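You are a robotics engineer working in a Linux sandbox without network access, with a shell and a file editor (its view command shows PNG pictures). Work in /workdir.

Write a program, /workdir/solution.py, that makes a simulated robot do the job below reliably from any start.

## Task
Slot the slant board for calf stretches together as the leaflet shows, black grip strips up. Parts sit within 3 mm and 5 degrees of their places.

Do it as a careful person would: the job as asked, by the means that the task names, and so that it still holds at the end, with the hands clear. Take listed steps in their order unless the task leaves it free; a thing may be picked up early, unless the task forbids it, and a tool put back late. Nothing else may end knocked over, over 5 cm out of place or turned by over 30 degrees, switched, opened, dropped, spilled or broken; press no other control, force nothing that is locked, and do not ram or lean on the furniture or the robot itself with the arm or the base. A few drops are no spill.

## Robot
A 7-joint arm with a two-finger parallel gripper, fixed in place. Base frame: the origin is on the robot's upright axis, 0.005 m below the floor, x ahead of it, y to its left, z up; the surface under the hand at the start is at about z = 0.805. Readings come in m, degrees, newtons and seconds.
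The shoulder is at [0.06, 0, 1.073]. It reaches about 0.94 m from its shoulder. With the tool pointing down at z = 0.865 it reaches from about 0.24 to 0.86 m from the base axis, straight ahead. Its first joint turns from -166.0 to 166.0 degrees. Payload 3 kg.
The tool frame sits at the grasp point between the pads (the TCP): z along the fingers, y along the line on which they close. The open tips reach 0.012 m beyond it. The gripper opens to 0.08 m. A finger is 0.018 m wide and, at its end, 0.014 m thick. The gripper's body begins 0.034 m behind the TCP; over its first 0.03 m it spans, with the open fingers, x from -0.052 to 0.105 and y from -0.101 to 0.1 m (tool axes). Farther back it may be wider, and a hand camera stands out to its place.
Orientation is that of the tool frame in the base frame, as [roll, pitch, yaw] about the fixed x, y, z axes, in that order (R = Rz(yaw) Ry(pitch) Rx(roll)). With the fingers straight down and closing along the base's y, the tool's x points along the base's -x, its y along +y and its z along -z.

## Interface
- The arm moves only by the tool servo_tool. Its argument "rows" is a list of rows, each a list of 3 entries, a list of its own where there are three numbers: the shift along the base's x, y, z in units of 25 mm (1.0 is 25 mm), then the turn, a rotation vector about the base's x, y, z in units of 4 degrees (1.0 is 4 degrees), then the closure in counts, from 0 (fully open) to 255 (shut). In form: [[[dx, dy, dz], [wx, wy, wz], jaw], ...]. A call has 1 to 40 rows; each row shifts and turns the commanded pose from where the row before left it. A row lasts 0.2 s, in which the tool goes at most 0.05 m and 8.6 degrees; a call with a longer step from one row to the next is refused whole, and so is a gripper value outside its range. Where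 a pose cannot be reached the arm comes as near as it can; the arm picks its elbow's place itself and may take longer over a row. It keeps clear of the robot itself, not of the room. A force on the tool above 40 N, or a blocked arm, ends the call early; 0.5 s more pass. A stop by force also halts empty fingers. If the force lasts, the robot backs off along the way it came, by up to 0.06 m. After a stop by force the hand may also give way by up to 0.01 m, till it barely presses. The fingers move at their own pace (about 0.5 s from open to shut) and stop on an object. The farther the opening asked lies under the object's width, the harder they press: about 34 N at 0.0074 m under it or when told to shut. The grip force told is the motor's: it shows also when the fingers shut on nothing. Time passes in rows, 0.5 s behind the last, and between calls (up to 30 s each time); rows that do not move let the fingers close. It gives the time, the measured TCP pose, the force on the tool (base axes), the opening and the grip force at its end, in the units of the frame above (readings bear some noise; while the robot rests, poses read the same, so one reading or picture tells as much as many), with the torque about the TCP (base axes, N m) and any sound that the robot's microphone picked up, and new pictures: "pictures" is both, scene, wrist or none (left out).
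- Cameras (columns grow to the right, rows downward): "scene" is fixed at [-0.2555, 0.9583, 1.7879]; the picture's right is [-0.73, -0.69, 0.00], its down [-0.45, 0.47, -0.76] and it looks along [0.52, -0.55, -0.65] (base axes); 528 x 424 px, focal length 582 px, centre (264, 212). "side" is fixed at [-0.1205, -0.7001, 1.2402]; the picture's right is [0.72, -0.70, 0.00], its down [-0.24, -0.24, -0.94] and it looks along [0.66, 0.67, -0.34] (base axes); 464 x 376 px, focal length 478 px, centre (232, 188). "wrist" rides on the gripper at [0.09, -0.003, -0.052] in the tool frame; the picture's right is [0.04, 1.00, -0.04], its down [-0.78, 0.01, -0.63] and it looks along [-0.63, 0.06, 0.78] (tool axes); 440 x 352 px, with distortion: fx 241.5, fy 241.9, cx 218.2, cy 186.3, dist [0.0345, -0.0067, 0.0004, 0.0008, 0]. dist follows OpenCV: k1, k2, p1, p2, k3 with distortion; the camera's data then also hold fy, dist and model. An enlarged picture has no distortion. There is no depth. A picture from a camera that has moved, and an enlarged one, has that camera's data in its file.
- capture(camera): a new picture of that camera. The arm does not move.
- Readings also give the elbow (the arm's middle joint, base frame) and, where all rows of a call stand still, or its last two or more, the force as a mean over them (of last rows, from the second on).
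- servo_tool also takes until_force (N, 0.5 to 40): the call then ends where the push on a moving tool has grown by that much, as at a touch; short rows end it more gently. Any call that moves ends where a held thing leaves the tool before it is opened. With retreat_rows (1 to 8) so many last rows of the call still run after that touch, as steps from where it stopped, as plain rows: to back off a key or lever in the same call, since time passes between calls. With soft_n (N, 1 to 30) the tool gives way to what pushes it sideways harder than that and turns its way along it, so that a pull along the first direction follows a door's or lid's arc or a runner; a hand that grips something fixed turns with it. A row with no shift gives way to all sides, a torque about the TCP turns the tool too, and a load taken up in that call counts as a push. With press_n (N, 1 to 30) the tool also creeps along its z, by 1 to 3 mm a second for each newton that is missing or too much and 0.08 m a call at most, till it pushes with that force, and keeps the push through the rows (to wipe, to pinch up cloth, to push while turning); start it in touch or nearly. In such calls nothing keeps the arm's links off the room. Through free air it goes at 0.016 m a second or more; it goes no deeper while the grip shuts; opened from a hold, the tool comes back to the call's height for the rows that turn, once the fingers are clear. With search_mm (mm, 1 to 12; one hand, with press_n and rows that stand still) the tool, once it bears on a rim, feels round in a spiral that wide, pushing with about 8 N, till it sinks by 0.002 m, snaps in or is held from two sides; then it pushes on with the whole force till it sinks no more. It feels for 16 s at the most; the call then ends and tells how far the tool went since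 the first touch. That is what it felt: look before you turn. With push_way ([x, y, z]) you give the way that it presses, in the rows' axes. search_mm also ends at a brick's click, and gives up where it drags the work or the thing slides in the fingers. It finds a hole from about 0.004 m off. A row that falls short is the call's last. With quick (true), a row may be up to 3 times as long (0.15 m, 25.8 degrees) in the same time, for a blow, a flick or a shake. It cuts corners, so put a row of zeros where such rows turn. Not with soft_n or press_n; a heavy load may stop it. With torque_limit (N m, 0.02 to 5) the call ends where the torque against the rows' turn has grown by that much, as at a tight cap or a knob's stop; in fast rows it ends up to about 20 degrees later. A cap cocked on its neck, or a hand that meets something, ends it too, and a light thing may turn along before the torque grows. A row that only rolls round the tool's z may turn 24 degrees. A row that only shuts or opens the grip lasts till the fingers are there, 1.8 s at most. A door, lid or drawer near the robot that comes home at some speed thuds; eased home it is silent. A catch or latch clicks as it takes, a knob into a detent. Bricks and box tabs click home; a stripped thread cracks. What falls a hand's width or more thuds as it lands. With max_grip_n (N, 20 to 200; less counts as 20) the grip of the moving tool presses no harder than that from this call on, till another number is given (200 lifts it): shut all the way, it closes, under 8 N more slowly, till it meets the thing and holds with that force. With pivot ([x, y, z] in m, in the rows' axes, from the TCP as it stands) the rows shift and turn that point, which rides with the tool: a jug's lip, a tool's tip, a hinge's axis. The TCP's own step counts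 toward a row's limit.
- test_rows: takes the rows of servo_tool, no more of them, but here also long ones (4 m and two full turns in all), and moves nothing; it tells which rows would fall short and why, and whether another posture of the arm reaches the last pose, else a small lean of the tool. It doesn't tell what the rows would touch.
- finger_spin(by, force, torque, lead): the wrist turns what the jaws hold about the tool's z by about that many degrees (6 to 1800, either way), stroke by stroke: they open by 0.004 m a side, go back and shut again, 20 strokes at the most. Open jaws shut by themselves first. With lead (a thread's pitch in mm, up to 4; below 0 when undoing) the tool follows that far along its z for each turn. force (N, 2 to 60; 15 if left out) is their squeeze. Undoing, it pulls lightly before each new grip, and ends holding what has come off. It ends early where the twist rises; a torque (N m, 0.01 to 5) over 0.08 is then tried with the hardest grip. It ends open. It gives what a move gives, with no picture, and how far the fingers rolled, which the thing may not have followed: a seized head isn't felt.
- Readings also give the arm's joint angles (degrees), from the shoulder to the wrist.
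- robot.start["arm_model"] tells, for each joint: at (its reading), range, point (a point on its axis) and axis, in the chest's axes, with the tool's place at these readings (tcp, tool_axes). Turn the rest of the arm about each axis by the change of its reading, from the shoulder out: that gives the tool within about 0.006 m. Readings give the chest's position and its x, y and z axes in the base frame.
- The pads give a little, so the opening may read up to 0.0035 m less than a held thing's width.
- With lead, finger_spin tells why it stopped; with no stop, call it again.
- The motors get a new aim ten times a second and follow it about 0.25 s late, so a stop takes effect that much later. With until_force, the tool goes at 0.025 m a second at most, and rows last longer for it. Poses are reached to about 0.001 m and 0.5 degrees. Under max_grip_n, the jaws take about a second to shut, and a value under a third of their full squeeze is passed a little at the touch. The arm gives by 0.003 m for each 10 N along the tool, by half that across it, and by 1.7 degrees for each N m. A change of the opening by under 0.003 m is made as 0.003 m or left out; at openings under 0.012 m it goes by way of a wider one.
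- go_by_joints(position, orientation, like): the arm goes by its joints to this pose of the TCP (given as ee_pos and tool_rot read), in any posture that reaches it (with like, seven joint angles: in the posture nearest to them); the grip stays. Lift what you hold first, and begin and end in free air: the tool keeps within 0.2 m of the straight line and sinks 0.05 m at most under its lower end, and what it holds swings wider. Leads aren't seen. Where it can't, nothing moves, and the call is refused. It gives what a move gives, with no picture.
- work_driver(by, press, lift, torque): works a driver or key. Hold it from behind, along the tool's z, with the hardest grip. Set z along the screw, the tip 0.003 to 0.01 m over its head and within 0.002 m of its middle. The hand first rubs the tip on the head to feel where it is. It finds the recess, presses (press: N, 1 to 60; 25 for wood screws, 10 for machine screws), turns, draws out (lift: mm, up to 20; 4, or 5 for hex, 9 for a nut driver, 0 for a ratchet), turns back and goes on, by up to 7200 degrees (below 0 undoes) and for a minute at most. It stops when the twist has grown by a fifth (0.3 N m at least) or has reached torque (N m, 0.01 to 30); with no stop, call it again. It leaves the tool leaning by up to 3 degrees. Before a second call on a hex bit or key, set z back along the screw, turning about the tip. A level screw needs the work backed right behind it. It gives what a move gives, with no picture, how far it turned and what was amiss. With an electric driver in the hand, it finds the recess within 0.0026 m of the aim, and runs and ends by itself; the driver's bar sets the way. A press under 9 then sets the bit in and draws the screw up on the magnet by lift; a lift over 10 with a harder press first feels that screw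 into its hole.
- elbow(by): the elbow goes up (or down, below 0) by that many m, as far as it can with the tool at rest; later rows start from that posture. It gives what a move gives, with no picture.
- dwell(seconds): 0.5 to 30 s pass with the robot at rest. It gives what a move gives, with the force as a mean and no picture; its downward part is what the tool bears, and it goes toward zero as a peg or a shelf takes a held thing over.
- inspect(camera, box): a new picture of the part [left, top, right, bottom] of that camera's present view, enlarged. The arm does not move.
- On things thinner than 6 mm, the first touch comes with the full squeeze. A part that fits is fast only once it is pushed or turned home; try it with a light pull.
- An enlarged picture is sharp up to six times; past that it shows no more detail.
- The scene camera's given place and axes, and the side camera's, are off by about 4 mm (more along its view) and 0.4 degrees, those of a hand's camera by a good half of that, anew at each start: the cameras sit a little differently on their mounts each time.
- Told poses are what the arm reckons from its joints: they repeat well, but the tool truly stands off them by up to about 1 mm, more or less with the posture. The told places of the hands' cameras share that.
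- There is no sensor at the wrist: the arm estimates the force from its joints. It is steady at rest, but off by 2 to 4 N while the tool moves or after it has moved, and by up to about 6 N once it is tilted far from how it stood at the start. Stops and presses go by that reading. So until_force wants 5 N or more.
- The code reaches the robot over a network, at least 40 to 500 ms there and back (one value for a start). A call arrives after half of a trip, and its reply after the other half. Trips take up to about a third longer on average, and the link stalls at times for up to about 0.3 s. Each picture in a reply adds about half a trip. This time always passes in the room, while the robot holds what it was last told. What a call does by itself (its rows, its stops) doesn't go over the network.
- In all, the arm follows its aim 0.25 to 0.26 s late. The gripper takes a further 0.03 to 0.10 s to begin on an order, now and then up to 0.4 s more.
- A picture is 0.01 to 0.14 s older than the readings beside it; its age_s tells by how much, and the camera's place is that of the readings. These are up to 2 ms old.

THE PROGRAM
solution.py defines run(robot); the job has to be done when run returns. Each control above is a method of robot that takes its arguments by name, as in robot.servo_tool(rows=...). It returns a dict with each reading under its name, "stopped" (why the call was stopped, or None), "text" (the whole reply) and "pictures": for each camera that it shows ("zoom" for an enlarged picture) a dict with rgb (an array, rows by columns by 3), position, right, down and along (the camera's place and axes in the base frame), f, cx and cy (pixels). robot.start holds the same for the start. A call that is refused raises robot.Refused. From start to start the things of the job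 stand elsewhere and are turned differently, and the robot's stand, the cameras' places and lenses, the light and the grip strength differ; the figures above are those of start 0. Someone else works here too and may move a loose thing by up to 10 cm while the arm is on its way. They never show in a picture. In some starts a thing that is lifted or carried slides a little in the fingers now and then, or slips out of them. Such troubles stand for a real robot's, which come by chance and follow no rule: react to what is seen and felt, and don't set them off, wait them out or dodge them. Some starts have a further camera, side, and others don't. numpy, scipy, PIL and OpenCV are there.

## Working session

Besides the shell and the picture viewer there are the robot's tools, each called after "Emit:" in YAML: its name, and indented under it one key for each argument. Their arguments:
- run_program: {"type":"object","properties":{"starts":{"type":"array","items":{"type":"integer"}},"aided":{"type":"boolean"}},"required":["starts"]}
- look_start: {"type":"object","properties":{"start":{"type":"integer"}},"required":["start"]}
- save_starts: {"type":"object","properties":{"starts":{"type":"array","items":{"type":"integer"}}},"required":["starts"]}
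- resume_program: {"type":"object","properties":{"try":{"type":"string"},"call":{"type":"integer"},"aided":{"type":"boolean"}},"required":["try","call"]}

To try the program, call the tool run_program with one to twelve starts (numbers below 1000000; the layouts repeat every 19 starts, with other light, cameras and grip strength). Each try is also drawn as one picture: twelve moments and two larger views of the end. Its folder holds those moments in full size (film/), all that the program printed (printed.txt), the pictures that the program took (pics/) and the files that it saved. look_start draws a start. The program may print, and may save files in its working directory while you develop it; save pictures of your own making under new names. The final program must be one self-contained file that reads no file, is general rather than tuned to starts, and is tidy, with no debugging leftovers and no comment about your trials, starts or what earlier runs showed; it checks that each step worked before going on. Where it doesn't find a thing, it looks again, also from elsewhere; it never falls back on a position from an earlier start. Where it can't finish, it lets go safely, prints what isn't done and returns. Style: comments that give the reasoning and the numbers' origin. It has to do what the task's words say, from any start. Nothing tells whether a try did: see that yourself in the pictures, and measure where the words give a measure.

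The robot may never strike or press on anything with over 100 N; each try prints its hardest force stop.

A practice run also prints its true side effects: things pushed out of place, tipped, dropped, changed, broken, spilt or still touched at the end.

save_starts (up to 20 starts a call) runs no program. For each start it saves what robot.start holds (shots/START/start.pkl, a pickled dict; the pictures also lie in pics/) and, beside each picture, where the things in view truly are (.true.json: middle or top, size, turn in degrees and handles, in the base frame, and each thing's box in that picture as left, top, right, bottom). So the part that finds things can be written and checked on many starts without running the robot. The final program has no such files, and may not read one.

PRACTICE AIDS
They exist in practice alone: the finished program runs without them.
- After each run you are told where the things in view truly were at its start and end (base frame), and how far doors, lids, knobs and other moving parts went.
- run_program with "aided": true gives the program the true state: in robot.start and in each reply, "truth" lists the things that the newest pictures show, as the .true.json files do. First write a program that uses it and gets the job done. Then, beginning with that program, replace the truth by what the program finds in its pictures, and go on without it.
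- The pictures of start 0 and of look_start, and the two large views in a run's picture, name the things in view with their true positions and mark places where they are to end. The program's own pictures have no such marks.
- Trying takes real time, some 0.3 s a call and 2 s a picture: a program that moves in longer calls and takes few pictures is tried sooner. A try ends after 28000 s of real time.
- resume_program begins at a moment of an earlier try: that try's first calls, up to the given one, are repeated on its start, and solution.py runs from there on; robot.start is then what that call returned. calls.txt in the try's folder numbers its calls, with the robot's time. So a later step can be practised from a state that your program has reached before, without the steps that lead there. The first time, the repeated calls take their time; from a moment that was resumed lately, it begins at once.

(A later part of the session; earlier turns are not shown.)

```bash
cd /workdir; cat src/55_planner.py src/45_plan.py
```

```text
# --------------------------------------------------------------------------------------
# Choosing grips, and spots on the desk to set parts down.
# --------------------------------------------------------------------------------------

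HAND_SKETCH = thinned(hand_points(FULLY_OPEN)[hand_points(FULLY_OPEN)[:, 2] < -37], 120)
APPROACH = 45.0     # the hand comes in and leaves this far along the fingers
# A part to pick up, and how. Without a spot, it goes straight to its place in the board;
# without an opening, it is dragged to the spot.
Move = collections.namedtuple("Move", "part grip opening spot")


class Planner:
    def __init__(self, arm, scene):
        self.arm, self.scene = arm, scene
        self.failed = []    # tool poses at which a grip has failed
        self.barred = []    # and those on the way to which the arm was stopped
        self.used_spots = []

    def hand_fits(self, tool, opening, parts):
        """Whether the hand is clear of the parts and the desk. Where the desk isn't bare there
        may be the parts' stands, which are up to 30 mm high."""
        desk, own = self.scene.desk, hand_points(round(opening))
        points = carry(tool, own)
        floor = np.where(own[:, 2] > -37, -1.5, np.where(desk.below(points, desk.clutter), 32, 8))
        return (points[:, 2] - self.scene.table > floor).all() and hand_clears(tool, opening, parts)

    def tilt_fits(self, tool, table):
        """Low over the desk, a tilt of over 60 degrees brings the wrist's joints too near it."""
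        return tilt_of(tool) < np.interp(tool[2, 3] - table, (60, 88, 130), (60, 76, 92))

    def failures(self, part):
        return sum(norm(tool[:3, 3] - part.middle()) < 80 for tool in self.failed)

    def opening_for(self, part, grip, obstacles):
        """The widest opening with which the hand can come in for the grip, or None. Where
        grips have failed, something unseen may be in the way, so the fingers keep closer."""
        tool = part.pose @ grip.rolled
        others = [other for other in obstacles if other is not part and not other.held]
        rooms = (8, 5, 3, 1.6)[min(self.failures(part), 2):]
        openings = [min(grip.width + 2 * room, FULLY_OPEN) for room in rooms]
        if (self.tilt_fits(tool, self.scene.table) and self.hand_fits(tool, openings[-1], others)
                and self.arm.reaches(tool) and not any(close(tool, other, 60, 25) for other in self.barred)):
            top = max(other.corners()[:, 2].max() for other in others + [part])
            way_up = self.arm.way_up(tool @ shift(z=-APPROACH), top + 30)
            for opening in openings:
                if (all(self.hand_fits(tool @ shift(z=-back), opening, others) for back in (0, 15, 30, APPROACH))
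                        and all(hand_clears(frame, opening, others + [part]) for frame in way_up)):
                    return opening
        return None

    def cost(self, part, grip):
        """A grip is dearer where one like it has failed, and with the camera turned outwards.
        At a toppled part it is dearer, too, with the hand tilted far or low over things."""
        tool = part.pose @ grip.rolled
        failures = sum(close(tool, other, 15, 12) for other in self.failed)
        cost = grip.cost + 3 * failures + abs(self.arm.polar(tool)[3] - 20) / 100
        if lean(part.pose) > 20:
            cost += max(tilt_of(tool) - 45, 0) / 10 + 10 * self.scene.desk.risk(carry(tool, HAND_SKETCH))
        return cost

    def entry(self, grip):
        """How the part that is due gets to its seat with this grip, or None."""
        arm, scene = self.arm, self.scene
        due, build = scene.to_come()[0], [scene.plate] + scene.built
        entries = [Entry(due, seat, grip, build[-1].name)
                   for seat in twins(due.name, scene.seat(due.name, due.place))]
        for entry in sorted(entries, key=lambda entry: abs(arm.polar(entry.tool(0))[3] - 20)):
            # 3 mm short of the end, where a fingertip is meant to be all but touching.
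            tool = entry.tool(entry.stop + 3)
            if arm.reaches(tool) and self.hand_fits(tool, grip.width, build):
                return entry
        return None

    def fitting_move(self, part, obstacles):
        """The best way to take the part so that it can go straight to its place, or None."""
        found, least = None, np.inf
        due = part.name == self.scene.to_come()[0].name
        grips = [grip for grip in fitting_grips(part.name, part.scale)
                 if self.tilt_fits(part.pose @ grip.frame, self.scene.table)]
        for cost, k in sorted((self.cost(part, grip), k) for k, grip in enumerate(grips)):
            opening = cost < least and self.opening_for(part, grips[k], obstacles)
            if opening and (not due or self.entry(grips[k])):
                cost += 5 / (opening - grips[k].width)
                if cost < least:
                    found, least = Move(part, grips[k], opening, None), cost
        return found

    def moves(self, part, obstacles, most_turns):
        """Grips, openings and stances for setting the part down with at most so many quarter
        turns left: the best one for each way of the hand, in order of merit."""
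        options = []
        for grips, up in itertools.product(all_grips(part.name, part.scale), stances(part.name)):
            left = turns_left(part.name, up)
            tilts = np.degrees(np.arccos(np.clip(-grips[0].frame[:3, 2] @ np.c_[part.pose[2, :3], up], -1, 1)))
            if left <= most_turns and tilts.max() < 92:
                options.append((self.cost(part, grips[0]) + 10 * left + tilts @ tilts / 2000, grips, up))
        for _, grips, up in sorted(options, key=lambda option: option[0]):
            placed = resting(part, up, 0).pose
            for grip in sorted(grips, key=lambda grip: self.cost(part, grip)) if self.failed else grips:
                own = hand_points(round(grip.width))
                if (self.tilt_fits(placed @ grip.frame, 0)
                        and (carry(placed @ grip.frame, own)[:, 2] > np.where(own[:, 2] > -37, 0, 8)).all()):
                    opening = self.arm.spare_reach(part.pose @ grip.frame) > 0 and self.opening_for(part, grip, obstacles)
                    if opening:
                        yield grip, opening, up
                        break

    def can_go_on(self, part, obstacles):
        """Whether the part, lying as given, could be put in or turned nearer to upright."""
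        left = turns_left(part.name, part.pose[2, :3])
        return any(self.moves(part, obstacles, left - 1)) if left else self.fitting_move(part, obstacles)

    def spot_for(self, part, grip, up):
        """The part as it will stand on the bare desk, or None. The hand has to get there,
        and get at it again when its turn comes."""
        arm, scene, desk = self.arm, self.scene, self.scene.bare_desk()
        model = resting(part, up, 0)
        hand = carry(model.pose @ grip.frame, HAND_SKETCH)
        options = []
        for heading in range(0, 360, 15):
            outline, low = (desk.spots[:, None] + carry(turn(heading * Z), points)
                            for points in (model.outline(), hand))
            # What stands may topple, so it wants more room than a bar that lies.
            room = desk.below(outline, desk.room).min(1).clip(max=20 + model.corners()[:, 2].max() / 6)
            worth = (room - 600 * desk.risk(low) - norm(desk.spots - part.middle(), axis=1) / 50
                     - (norm(desk.spots - arm.shoulder, axis=1) - 650).clip(0) / 6)
            worth += desk.below(desk.spots, desk.inland) / 6
            # A spot that has been used may be why the part has to be moved again.
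            worth -= 30 * sum(norm((desk.spots - spot)[:, :2], axis=1) < 50 for spot in self.used_spots)
            options += [(worth[k], heading, desk.spots[k]) for k in np.flatnonzero(room > 6)]
        obstacles = [other for other in scene.others(part) if not other.held]
        obstacles += itertools.takewhile(lambda other: other.name != part.name, scene.to_come())
        tried = set()
        for _, heading, spot in sorted(options, key=lambda option: -option[0]):
            placed = part.at(shift(*spot) @ turn(heading * Z) @ model.pose)
            placed.set_aside, region = True, (heading, *spot // 80)
            if region not in tried and arm.reaches(placed.pose @ grip.frame):
                tried.add(region)
                if (all(depth_in(placed.outline(), other.solids()).max() < -12 for other in obstacles)
                        and self.opening_for(placed, grip, obstacles) and self.can_go_on(placed, obstacles)):
                    return placed
            if len(tried) > 120:
                break
        return None

    def detour(self, part):
        """A move that sets the part down nearer to upright, or at least with room round it."""
        scene = self.scene
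        left = turns_left(part.name, part.pose[2, :3])
        for most_turns in (left - part.set_aside, left + 1):
            for grip, opening, up in itertools.islice(self.moves(part, scene.others(), most_turns), 8):
                spot = self.spot_for(part, grip, up)
                if spot:
                    return Move(part, grip, opening, spot)
        return None

    def slides(self, part):
        """Shifts of a lying part that keep it on the desk and off other parts, best first.
        Unless it ends on the bare desk it goes 40 mm at most, for it may push something."""
        desk, outline, options = self.scene.bare_desk(), part.outline(150) + 2 * Z, []
        solids = [planes for other in self.scene.others(part) for planes in other.solids()]
        for heading in range(0, 360, 15):
            cost = 0
            for length in range(10, 200, 10):
                step = carry(turn(heading * Z), length * X)
                room, gap = desk.below(outline + step, desk.room), -depth_in(outline + step, solids).max()
                if gap < -1:
                    break
                cost += 0.5 + 2 * (room == 0).mean()
                inland = desk.below(outline + step, desk.inland)
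                if (inland > 0).mean() > 0.9 and length > 20 and (length <= 40 or (room > 0).mean() > 0.8):
                    worth = 2 * room.clip(max=20).mean() + min(gap, 40) / 2 + inland.mean() / 10
                    worth -= 20 * sum(norm(part.middle() + step - spot) < 25 for spot in self.used_spots)
                    options.append((cost - worth, step))
        return [step for _, step in sorted(options, key=lambda option: option[0])]

    def drag(self, part):
        """A move that slides a lying part, under the shut fingertips, to where there is room."""
        others, middle = self.scene.others(part), part.middle()
        below, above = passage(middle[None], Z, part.solids())
        if not 0 < above - below < 45:
            return None
        tools = [shift(*middle + above * Z) @ tool_axes(heading) @ sunk(0, pitch)
                 for pitch in (0, 20, -20, 40, -40) for heading in range(0, 360, 15)]
        tools.sort(key=lambda tool: 5 * tilt_of(tool) + abs(self.arm.polar(tool)[3] - 20))
        grips = [Grip(inv(part.pose) @ tool, 0) for tool in tools]
        grips = [grip for grip in grips if self.opening_for(part, grip, others)]
        # Once it is off what it leans on, it will lie on the nearest of its faces.
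        up = max(np.r_[part.pose[:3, :3].T, -part.pose[:3, :3].T], key=lambda axis: axis[2])
        level = turn_about(middle, unit(np.cross(up, Z)) * np.degrees(np.arccos(min(up[2], 1))))
        # If no slide promises a grip, any change is better than none.
        for choosy, step in itertools.product((True, False), self.slides(part)[:80] if grips else ()):
            stages = [part.at(shift(*share * step) @ part.pose) for share in (1, 0.75, 0.5, 0.25)]
            if not choosy or self.can_go_on(part.at(shift(*step) @ level @ part.pose), others):
                for grip in grips:
                    if all(self.opening_for(stage, grip, others) for stage in stages):
                        return Move(part, grip, 0, stages[0])
        return None

    def choices(self):
        """Moves (or None) in the order in which they should be made."""
        scene = self.scene
        due = scene.to_come()[0]
        free = [part for part in scene.loose if not any(lies_over(other, part) for other in scene.loose)]
        free.sort(key=lambda part: norm(part.middle() - scene.plate.middle()))
        wanted = [part for part in free if part.name == due.name]
        yield from (self.drag(part) for part in wanted if self.failures(part) > 2)
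        # First what lies on the build, then what the next part would shut off from the hand.
        fixed = [scene.plate, due] + scene.built
        for part in itertools.chain((part for part in free if lies_over(part, scene.plate)),
                                    (part for part in free if not self.fitting_move(part, fixed))):
            if part in wanted:
                yield self.fitting_move(part, scene.others())
            yield self.detour(part)
        yield from (self.fitting_move(part, scene.others()) for part in wanted)
        yield from map(self.detour, wanted)
        yield from map(self.drag, wanted)
        # Last, clear away the neighbours of a wanted part.
        for part in scene.loose:
            near = [other for other in free if 0 < norm(other.middle() - part.middle()) < 180]
            near.sort(key=lambda other: norm(other.middle() - part.middle()))
            yield from map(self.detour, near if part.name == due.name else ())


# --------------------------------------------------------------------------------------
# Where the parts go, and the ways to hold them.
# --------------------------------------------------------------------------------------

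def leaflet(scale, near_side):
    """Steps 2 to 6 of the leaflet: each part's name and pose in the plate's frame.

    The tall rib goes first, because beside the low one it is in the hand's way. The slats
    go from the heel bar upwards, so the uphill finger always has room."""
    steps = [(name, shift(x) @ turn(90 * Z)) for name, (x, *_) in RIBS.items()]
    steps += [("wedge", shift(y=side * GAUGE)) for side in (near_side, -near_side)]
    for name, along in zip(["heel bar"] + ["slat"] * 5, PEGS):
        steps.append((name, on_slope(along) @ shift(z=BARS[name][2]) @ turn(90 * Z)))
    return [(name, pose(frame[:3, :3], frame[:3, 3] * scale)) for name, frame in steps]


def twins(name, frame):
    """The poses in which a part looks and fits the same."""
    return [frame] if name == "wedge" else [frame, frame @ turn(180 * Z)]


def mates(name, scale):
    """The two points at which a part meets those that carry it."""
    if name in RIBS:
        return scale * box([-RIBS[name][1], RIBS[name][1]], [0], [-TAB])
    if name in BARS:
        return scale * box([-GAUGE, GAUGE], [0], [-BARS[name][2]])
    return scale * np.array([(x, 0, z) for x, z in WEDGE_NOTCHES])


def stances(name):
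    """The axes that can point up while the part rests on a level surface."""
    return [Z, -X, Y, -Y] + [X] * (name != "wedge") + [-Z] * (name in ("slat", *RIBS))


def turns_left(name, up):
    """How many quarter turns it takes to set a part upright, given its axis that points up.

    The hand is too wide to roll a part over near the desk; it can only tip it about the
    line on which the jaws close. So the way leads over standing on end. The tall rib is
    wider than the jaws open, so lying flat it is first taken by its tab."""
    axis = abs(up).argmax()
    return (1, 3 if name == "tall rib" else 2, 0 if up[2] > 0 else 2)[axis]


def entry_tilt(below, scale, depth):
    """How a slat, gripped `depth` below its top, gets onto its pegs: the angle by which it
    leans uphill, and the height of its underside above the slope when it is let go.

    The gap to the part below is narrower than a finger (9 mm at the heel bar, 14 mm at a
    slat). Leaning lifts the downhill fingertip over that part while the pegs are already in
    the holes. This is the least lean that gets them half in, or else as deep as they go."""
    _, half, height = np.multiply(BARS["slat"], scale)
    _, their_half, their_height = np.multiply(BARS[below], scale)
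    wall = scale * (PEGS[1] - PEGS[0] if below == "heel bar" else PEGS[2] - PEGS[1]) - their_half
    angles = np.radians(np.arange(38))
    over = their_height + 0.5 - (height - depth) / np.cos(angles) - wall * np.tan(angles)
    heights = np.maximum(half * np.sin(angles), over).clip(scale * PEG_LENGTH / 2)
    return np.degrees(angles[heights.argmin()]), heights.min()


class Grip:
    """The tool's pose in a part's frame, and the part's width there. The hand may come in
    rolled by a few degrees; the part lines up with the pads as they close."""

    def __init__(self, frame, width, cost=0.0, roll=0.0):
        self.frame, self.width, self.cost, self.roll = frame, width, cost, roll
        self.rolled = frame @ turn(roll * X)


class Entry:
    """How a part that is held with the grip comes down on its seat."""

    def __init__(self, part, seat, grip, below):
        self.seat, self.grip, self.up = seat, grip, seat[:3, 2]
        self.mates = mates(part.name, part.scale)
        self.middle = carry(seat, self.mates).mean(0)
        # The heights at which something has to find its slot or hole. A wedge meets the tall
        # rib with its notch, then that rib's notch and the low rib, then the low rib's notch.
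        self.gates = part.scale * np.array([85, 43, 23] if part.name == "wedge" else [PEG_LENGTH])
        self.tilt = self.stop = 0.0
        if part.name == "slat":
            self.tilt, self.stop = entry_tilt(below, part.scale, -carry(grip.frame, FINGERTIP)[:, 2].min())

    def tool(self, height):
        leant = turn_about(self.middle, self.tilt * unit(np.cross(self.up, Z))) @ self.seat
        return shift(*height * self.up) @ leant @ self.grip.frame

    def height(self, tool):
        return (carry(tool @ inv(self.grip.frame), self.mates).mean(0) - self.middle) @ self.up


def sunk(depth, pitch):
    """A pitched tool whose fingertips' foremost corner lies at z = depth."""
    return shift(z=depth - carry(turn(pitch * Y), FINGERTIP)[:, 2].max()) @ turn(pitch * Y)


def top_of(name, scale):
    """A frame on a part's top, over its centre of mass, with z leading into the part."""
    top = on_slope(160) if name == "wedge" else shift(z=RIBS[name][2] if name in RIBS else 0)
    return pose(top[:3, :3], top[:3, 3] * scale) @ turn(180 * X)


@functools.lru_cache
def fitting_grips(name, scale):
    """The grips with which a part can be put in its place: from above, near its centre of
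    mass. Boards are taken with the whole pad; bars so that the fingers clear what is below."""
    top, depth = top_of(name, scale), {"slat": 9, "heel bar": 18}.get(name, 25)
    width = 2 * scale * (BARS[name][1] if name in BARS else BOARD)
    pitches = (0, 10, -10) if name in BARS else (0, 10, -10, 20, -20)
    # The far wedge may stand so far off that the hand only gets there leaning.
    rolls = range(-10, 11, 2) if name == "wedge" else (0, 3, -3)
    grips = []
    for flip, slide, pitch in itertools.product((0, 180), range(-24, 25, 12), pitches):
        frame = top @ shift(slide) @ sunk(depth, pitch) @ turn(flip * Z)
        cost = abs(slide) / 12 + abs(pitch) / 10 + (name == "wedge") * flip / 60
        if hand_clears(frame, width + 4, [Part(name, np.eye(4), scale)]):
            grips += [Grip(frame, width, cost + abs(roll) / 2, roll) for roll in rolls]
    return grips


def grips_along(part, face, pitch):
    """The grips that come in through a face of the part (a frame: the jaws close along its y
    and enter along its z) and have 40 square mm of each pad on the part. The cost grows with
    the twist that the part's weight can put on the pads."""
    solids, corners = part.solids(), part.corners()
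    inside = box(*map(np.arange, corners.min(0) + 2, corners.max(0), [4] * 3))
    inside = inside[depth_in(inside, solids) > 0]
    weight = 4 ** 3 * len(inside) * 7e-6    # newtons, for wood of 700 kg a cubic metre
    low, high = np.sort(carry(inv(face), corners), axis=0)[[0, -1]]
    for x in np.arange(low[0] - 7, high[0] + 7, 1 if high[0] - low[0] < 110 else 4):
        probes = box([x], np.linspace(low[1], high[1], 9), [0]).clip(low + 1, high - 1) * (1, 1, 0)
        surface = passage(carry(face, probes), face[:3, 2], solids)[0].min()
        for depth in {min(depth, high[2] - low[2] - 1.2) for depth in (14, 22)}:
            frame = face @ shift(x, 0, surface) @ sunk(depth, pitch)
            near, far = passage(carry(frame, PAD), face[:3, 1], solids)
            touch, width = PAD[(near < near.min() + 5) & (far > far.max() - 5)], far.max() - near.min()
            if 0 < width < FULLY_OPEN - 2.5 and len(touch) >= 10:
                lever = norm((carry(inv(frame), inside.mean(0)) - touch.mean(0))[::2])
                radius = norm(touch - touch.mean(0), axis=1).mean()
                yield Grip(frame @ shift(y=near.min() + width / 2), width,
                           weight * lever / radius / 5 + 80 / len(touch))


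@functools.lru_cache
def all_grips(name, scale):
    """For each way of turning the hand: the grips that keep it off the part, best first, and
    thinned out to one in 8 mm."""
    part, groups = Part(name, np.eye(4), scale), []
    for (across, entry), sign, pitch in itertools.product(
            itertools.permutations((X, Y, Z), 2), (-1, 1), (0, 15, -15, 33, -33, 45, -45)):
        face = pose(np.c_[np.cross(across, sign * entry), across, sign * entry])
        grips = sorted(grips_along(part, face, pitch), key=lambda grip: grip.cost)
        for flip in (0, 180):
            groups.append([])
            for grip in grips:
                frame = grip.frame @ turn(flip * Z)
                if (all(norm(frame - other.frame) >= 8 for other in groups[-1])
                        and hand_clears(frame, min(grip.width + 3.2, FULLY_OPEN), [part])):
                    groups[-1].append(Grip(frame, grip.width, grip.cost))
    return list(filter(None, groups))


def hand_clears(tool, opening, parts):
    """Whether the hand is 1 mm clear of the parts."""
    points = carry(tool, hand_points(round(opening * 2) / 2))
    for part in parts:
        corners = part.corners()
        near = points[((points > corners.min(0) - 6) & (points < corners.max(0) + 6)).all(1)]
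        if len(near) and depth_in(near, part.solids(pegs=True)).max() > -1:
            return False
    return True
```

```bash
cd /workdir; cat src/50_scene.py
```

```text
# --------------------------------------------------------------------------------------
# What is known of the work place, and the looks that keep it up to date.
# --------------------------------------------------------------------------------------

class Scene:
    def __init__(self, arm):
        self.arm = arm
        self.plate = self.held = self.desk = None
        self.steps, self.built, self.loose, self.cameras = [], [], [], []
        self.leads = []     # where parts were that are not there any more
        # Each search is made from a little elsewhere than the one before.
        self.offsets = itertools.cycle(np.array([(0, 0, 0), (55, 60, 0), (-40, -50, 0)]))
        # A first guess, good to about 15 mm: the desk is 270 mm below the shoulder.
        self.table, self.scale = arm.shoulder[2] - 270, 1.0

    def others(self, part=None):
        parts = [self.plate, self.held] + self.built + self.loose
        return [other for other in parts if other is not None and other is not part]

    def to_come(self):
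        """The parts that are not built in yet, as they will sit."""
        parts = []
        for name, place in self.steps[len(self.built):]:
            parts.append(Part(name, self.plate.pose @ place, self.scale))
            parts[-1].place = place
        return parts

    def lacks(self, part):
        """How many parts like this one are not accounted for."""
        return (sum(name == part.name for name, _ in self.steps)
                - sum(other.name == part.name for other in self.others()))

    def forget(self, part):
        self.loose.remove(part)
        self.leads.append(part.middle())

    def skyline(self):
        """A height above all parts. The finished board is at most 175 mm high."""
        return 20 + max([self.table + 175] + [part.corners()[:, 2].max() for part in self.others(self.held)])

    def crossing(self, goal):
        """The height at which the hand, and what it holds, get to a pose above all parts."""
        arm, hang = self.arm, 0
        for polar in np.linspace(arm.polar(arm.aim), arm.polar(goal), 5):
            tool = arm.from_polar(polar)
            points = np.r_[carry(tool, hand_points(FULLY_OPEN)),
                           self.held.corners(tool) if self.held else np.zeros((0, 3))]
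            hang = max(hang, tool[2, 3] - points[:, 2].min())
        return self.skyline() + hang

    def go(self, goal):
        self.arm.travel(goal, self.crossing(goal))

    def hover(self, goal):
        self.go(self.arm.drawn_in(shift(z=max(self.crossing(goal) - goal[2, 3], 0)) @ goal))

    def pictures_of(self, points, distance):
        """Look down at each point in turn, from the nearer end of the list. The camera
        zigzags, for views from along one line can't tell an edge from a stripe on the desk."""
        arm, views = self.arm, []
        if norm(points[0] - arm.pose[:3, 3]) > norm(points[-1] - arm.pose[:3, 3]):
            points = points[::-1]
        for point, pitch in zip(points, itertools.cycle((12, 28))):
            self.go(arm.viewpoint(point, distance, bearing(point - arm.shoulder), pitch))
            views.append(arm.look(point + box([-220, 220], [-220, 220], [0])))
        return views

    def fixed_views(self, points):
        return [self.arm.look(points, camera) for camera in self.cameras]

    def facing(self, frame):
        """Tool axes, fingers down, with the camera on the robot's side along the frame's x."""
        way = frame[:3, 0] * np.sign(frame[:3, 0] @ (frame[:3, 3] - self.arm.shoulder))
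        return tool_axes(bearing(way))

    # ---- the plate and the cameras -------------------------------------------------

    def find_plate(self):
        """Scan an arc in front of the robot; failing that, wider and farther ones."""
        arm = self.arm
        for reach, azimuths in ((500, range(-20, 81, 20)), (430, range(-90, 121, 21)),
                                (650, range(-90, 121, 15))):
            views = self.pictures_of([carry(shift(*arm.shoulder[:2]) @ turn(azimuth * Z),
                                            [reach, 0, self.table]) for azimuth in azimuths], 520)
            arm.camera.grey = np.median([view.rgb.mean() for view in views])
            plates = []
            for scale in (0.96, 1.04):
                plate = Part("plate", np.eye(4), scale)
                plates += find(plate, at_rest(plate, [Z], views, self.table - FELT), views, [])
            dbg('plates', [(round(p.score, 2), p.pose[:3, 3].round(), p.scale) for p in plates])
            if plates:
                self.plate = max(plates, key=lambda plate: plate.score)
                return
        raise Trouble("the base plate is nowhere to be seen")

    def calibrate(self):
        """Views of the plate from all round give its pose, the kit's scale and the error in
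        the camera's told pose; a touch ties the camera's height to the fingertips."""
        arm, plate = self.arm, self.plate
        plate.pose = shift(*plate.pose[:3, 3]) @ turn(bearing(plate.pose[:3, 0]) * Z)
        azimuth = bearing(plate.pose[:3, 3] - arm.shoulder)
        arm.camera.error, views = np.eye(4), []
        for x, distance, hand, pitch in ((0, 400, 0, 30), (0, 330, -80, 10), (-70, 190, 0, 15),
                                         (70, 190, 0, 15), (0, 330, 0, -10), (0, 260, 90, 15),
                                         (0, 330, 170, 0)):
            goal = arm.viewpoint(carry(plate.pose, x * X), distance, azimuth + hand, pitch)
            arm.travel(goal, self.table + 205 if distance > 200 else 0)
            views.append(arm.look(plate.corners()))
            if len(views) == 1:
                fixed = [arm.look(plate.corners(), Camera(name, picture))
                         for name, picture in arm.robot.start["pictures"].items() if name != "wrist"]
        fit([plate], views, [10, 10, 15, 1e-3, 1e-3, 3], reaches=(12, 8, 8, 5, 3), scale_slack=0.05,
            camera_slack=HAND_CAMERA_SLACK)
        worst = reconcile(plate, views)
        dbg('plate', worst, [round(judge(plate, [v]), 2) for v in views], untwist(plate.pose), plate.scale * 100, untwist(arm.camera.error))
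        if worst > 2.5:
            raise Trouble("the base plate has moved while it was measured")
        touch = shift(*carry(plate.pose, [15, 0, TIP])) @ self.facing(plate.pose @ turn(90 * Z))
        arm.jaw = arm.counts(0)
        self.go(shift(z=15) @ touch)
        met = arm.move(shift(z=-8) @ touch, 10, until_force=6)
        arm.nudge(-2 * Z)
        height = arm.pose[2, 3] - TIP
        dbg('touch', touch[2, 3] - arm.pose[2, 3], arm.force)
        arm.nudge(40 * Z, 100)
        arm.jaw = arm.counts(FULLY_OPEN)
        if not met:
            raise Trouble("the base plate is not where it was seen")
        reconcile(plate, views, height)
        dbg('plate', judge(plate, views), untwist(plate.pose), plate.scale * 100, untwist(arm.camera.error))
        self.scale = plate.scale
        self.table = plate.pose[2, 3] - PLATE[2] * plate.scale
        self.cameras = [view.camera for view in fixed if self.line_up(view)]

    def line_up(self, view):
        """Correct a fixed camera by its view of the plate; it is told some 10 mm off there.

        In a flat view a shift along the slots looks nearly right, so many are tried."""
        plate, camera, results = self.plate, view.camera, []
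        camera.grey = 1.1 * view.rgb.mean()
        moves = box(range(-45, 46, 3), range(-45, 46, 3), [0]) @ view.told[:3, :3].T
        for seen in best(plate, np.array([shift(*move) @ plate.pose for move in moves]), [view], 60):
            told, true = unit(carry(inv(view.told), [seen[:3, 3], plate.pose[:3, 3]]))
            camera.error = turn(np.degrees(np.cross(told, true)))
            fit([plate], [view], 1e-4, reaches=(6, 4, 2.5, 1.5, 1), camera_slack=FIXED_CAMERA_SLACK)
            results.append((judge(plate, [view]), camera.error))
        score, camera.error = max(results, key=lambda result: result[0])
        dbg('camera', camera.name, score, untwist(camera.error), view.id, [k for k, r in enumerate(results) if r[0] > score - 0.05][:5], sum(r[0] > score - 0.05 for r in results))
        return score > SURE

    # ---- the loose parts -----------------------------------------------------------

    def survey(self):
        """Pictures of the desk on both sides of the plate and behind it."""
        desk = shift(*self.plate.pose[:2, 3], self.table + 30) @ self.facing(
            self.plate.pose @ turn(90 * Z)) @ DOWN
        spots = [(30, -700), (30, -580), (30, -460), (30, -340), (20, -220), (190, -90), (190, 0),
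                 (190, 90), (0, 220), (0, 340), (0, 460), (0, 580)]
        views = self.pictures_of(carry(desk, [(x, y, 0) for x, y in spots] + next(self.offsets)), 470)
        self.desk = Desk(views, self.plate, self.table)
        return views

    def bare_desk(self):
        if self.desk.stale and not self.held:
            self.survey()
        return self.desk

    def pictures_round(self, spot):
        along = 75 * unit(np.cross(Z, spot - self.arm.shoulder))
        spot = np.r_[spot[:2], self.table + 30] + next(self.offsets) / 2
        return self.pictures_of([spot - along, spot - along, spot + along, spot + along], 420)

    def search(self):
        """Look for the missing parts where they were last, then all over the desk."""
        while self.leads:
            self.take_stock(self.pictures_round(self.leads.pop()))
        for _ in range(2):
            if any(map(self.lacks, self.to_come())):
                self.take_stock(self.survey())

    def take_stock(self, views):
        """Drop the loose parts that the views show to be gone, and add those that they show."""
        self.loose = [part for part in self.loose if self.refresh(part, views)]
        # The most distinctive parts come first, for what is known can't be mistaken for another.
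        models = [Part(name, np.eye(4), self.scale) for name in ("tall rib", "heel bar", "low rib", "slat", "wedge")]
        for part in filter(self.lacks, models):
            rough = at_rest(part, [Z], views, self.table)
            for guess in find(part, rough, views, self.others(), self.lacks(part)):
                dbg('found', guess.name, True, guess.score, guess.middle(), bearing(guess.pose[:3, 0]), lean(guess.pose), views[0].id)
                if guess.score > CLEAR or self.bears_out(guess):
                    self.loose.append(guess)
        # Any pose at all is slow to search and turns up look-alikes, so each gets a close look.
        for part in filter(self.lacks, models):
            rough = np.r_[at_rest(part, stances(part.name), views, self.table),
                          leaning(part, views, self.table, self.others())]
            for guess in filter(self.lacks, find(part, rough, views, self.others(), self.lacks(part) + 2)):
                dbg('found', guess.name, False, guess.score, guess.middle(), guess.pose[2, :3], views[0].id)
                if self.bears_out(guess):
                    self.loose.append(guess)
                if guess.name == "heel bar" and lean(guess.pose) > 90:
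                    # It is the same either way up.
                    guess.pose = guess.pose @ shift(z=-BARS["heel bar"][2] * self.scale) @ turn(180 * X)

    def bears_out(self, guess):
        """A look-alike may lie among tall things, so the hand keeps well above it. What lies
        out of the arm's reach is of no use."""
        if norm((guess.middle() - self.arm.shoulder)[:2]) > 870:
            return False
        views = self.close_views(guess.middle(), 0, guess.corners(), 400)
        fit([guess], views, 5, self.others())
        dbg('close look', guess.name, judge(guess, views, self.others()), views[0].id)
        return judge(guess, views, self.others()) > CLEAR

    def refresh(self, part, views):
        """Correct a loose part's pose if it is in plain view. False if it is plainly gone."""
        others, top = self.others(part), part.outline()
        top = top[top[:, 2] > top[:, 2].mean()]
        views = [view for view in views if view.shows(top, others).mean() > 0.7]
        if len(views) < 2:
            return True
        seen = part.at(part.pose)
        fit([seen], views, 2, others)
        score = judge(seen, views, others)
        dbg('refresh', part.name, score, untwist(inv(part.pose) @ seen.pose))
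        if score > SEEN:
            part.pose = seen.pose
        return score > GONE

    def close_views(self, point, hand, frame_points, distance=240):
        """Two views of a point, some 25 degrees apart, with the hand turned about as given."""
        arm, views = self.arm, []
        goal = arm.viewpoint(point, max(self.skyline() + 70 - point[2], distance),
                             bearing(point - arm.shoulder) + np.clip(hand, -100, 185), 15)
        for side in (-1, 1):
            self.go(arm.leant_in(goal @ shift(y=0.23 * distance * side), point))
            views.append(arm.look(frame_points))
        return views

    def track(self, part, views, slack=5):
        """Make a loose part's pose exact; if it isn't there any more, it counts as missing.
        Only where the slack isn't enough may the pose change freely."""
        before = part.pose
        for leeway, reach in ((slack, 3), (5, 8)):
            part.pose = before
            fit([part], views, leeway, self.others(part), (reach, 4, 2.5, 1.5, 1, 0.6))
            part.score = judge(part, views, self.others(part))
            if part.score > CLEAR:
                break
        dbg('track', part.name, part.score, untwist(inv(before) @ part.pose), [v.id for v in views])
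        if part.score < SEEN:
            self.forget(part)
            raise Trouble(f"the {part.name} is not where it was seen")

    # ---- the held part and the build -----------------------------------------------

    def measure_hold(self, roll=0.0, cameras=()):
        """Measure how the part sits in the fingers; it may have slid or turned between them.

        The hand's camera sees one half of it; fixed cameras add the other."""
        arm, held = self.arm, self.held
        others = self.others(held)
        views = [arm.look(held.corners(arm.pose), camera) for camera in (None, *cameras)]
        across = abs(held.pose[1, :3]) > 0.7
        # Flat faces lie flat on the pads. A wedge that is held by its edges can rock.
        rock = 7 if held.name == "wedge" and not across[1] else 0.15 + abs(roll) / 5

        def fitted(frame, slide, swing):
            seen = held.at(frame, held=True)
            # Across the jaws it can't move, but the hand stands up to 1 mm off its told pose.
            fit([seen], views, np.r_[np.where(across, 1, slide), np.where(across, swing, rock)],
                others, (5, 3, 2, 1, 0.6))
            seen.score = judge(seen, views, others)
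            return seen

        seen = fitted(held.pose, 1.5, 0.8)
        dbg('hold', seen.score, [round(judge(seen, [v], others), 2) for v in views], untwist(inv(held.pose) @ seen.pose), [v.id for v in views])
        if seen.score < SURE and self.cameras and not cameras:
            self.measure_hold(roll, self.cameras)
            return
        if seen.score < SURE:
            # Most slips are small, but a part that is held by one end may swing right down.
            dice = np.random.default_rng(0)
            slips = dice.normal(size=(40000, 6)) * dice.uniform(0, 1.5, (40000, 1))
            slips *= (7, 0, 10, rock, 20, rock)
            slips[::4, 4] = dice.uniform(-110, 110, 10000)
            scores, least = likeness(held, twists(slips) @ held.pose, views), max(seen.score + 0.08, GONE)
            scores /= 1 + norm(slips, axis=1) / 100
            for count in range(150):
                if seen.score > SURE and count > 15:
                    break
                slip = slips[scores.argmax()]
                scores[norm(slips - slip, axis=1) < 4] = 0
                slid = fitted(twist(slip) @ held.pose, 5, 5)
                if slid.score > max(seen.score, least):
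                    seen = slid
                    dbg('SLID', slid.score, untwist(slid.pose @ inv(held.pose)))
        held.pose = seen.pose

    def carriers(self, name):
        below = RIBS if name == "wedge" else ["wedge"] if name in BARS else []
        return [part for part in self.built if part.name in below]

    def seat(self, name, place):
        """Where a part has to go, by the parts that carry it: they have play in their slots."""
        goal, carriers = self.plate.pose @ place, self.carriers(name)
        if not carriers:
            return goal
        ideal, actual = carry(goal, mates(name, self.scale)), []
        for point in ideal:
            carrier = max(carriers, key=lambda part: depth_in(point, part.solids()))
            actual.append(carry(carrier.pose @ inv(self.plate.pose @ carrier.place), point))
        swing = wrap(bearing(actual[1] - actual[0]) - bearing(ideal[1] - ideal[0]))
        return shift(*np.mean(actual, 0)) @ turn(swing * Z) @ shift(*-ideal.mean(0)) @ goal

    def measure_build(self, views, parts):
        """Update the pose of the build as a whole, then those of the given parts in it."""
        whole = joined([self.plate] + self.built)
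        others = [other for other in self.others(self.plate) if other not in self.built]
        fit([whole], views, [5, 5, 1, 0.02, 0.02, 2], others, (7, 4, 2.5, 1.5, 1, 0.6))
        dbg('build', judge(whole, views, others), untwist(inv(self.plate.pose) @ whole.pose), [v.id for v in views])
        if judge(whole, views, others) < GONE:
            self.find_build(whole)
            raise Trouble("the base plate has moved")
        self.move_build(whole.pose)
        for part in parts:
            seen = part.at(part.pose)
            fit([seen], views, [1, 1, 0.7, 0.5, 0.3, 1], self.others(part), reaches=(2, 1.2, 0.8, 0.6))
            part.score = judge(seen, views, self.others(part))
            if part.score > SEEN:
                part.pose = seen.pose
            dbg('  ', part.name, part.score, untwist(inv(self.plate.pose @ part.place) @ seen.pose))

    def is_home(self, part):
        """Whether measure_build saw the part on its seat. A part that is down to within 2 mm
        can only be in its slots or on its pegs, so sideways the task's own 3 mm will do."""
        error = untwist(inv(self.seat(part.name, part.place)) @ part.pose)
        return part.score > SEEN and (abs(error[:3]) < (3, 3, 2)).all() and norm(error[3:]) < 3

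    def move_build(self, plate_pose):
        step = plate_pose @ inv(self.plate.pose)
        for part in [self.plate] + self.built:
            part.pose = step @ part.pose

    def find_build(self, whole):
        """Find the plate, with all that is on it, after it has been pushed across the desk."""
        plate, others = self.plate, [self.held] if self.held else []
        views = self.pictures_round(plate.middle())
        rough = np.concatenate([resting_poses(plate, view, self.table) for view in views])
        rough = best(plate, rough[norm(middles_of(plate, rough) - plate.middle(), axis=1) < 200], views, 2000)
        # First in line is where it was, for the alarm may have been false.
        rough, most = np.r_[[plate.pose], rough], GONE
        for _ in range(12):
            if len(rough):
                whole.pose = rough[0]
                rough = rough[norm(rough[:, :3, 3] - whole.pose[:3, 3], axis=1) > 8]
                fit([whole], views, [8, 8, 1, 0.02, 0.02, 3], others, (10, 7, 4, 2.5, 1.5, 1))
                dbg('found build', judge(whole, views, others), untwist(inv(plate.pose) @ whole.pose))
                if judge(whole, views, others) > most:
                    most = judge(whole, views, others)
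                    self.move_build(whole.pose)
```

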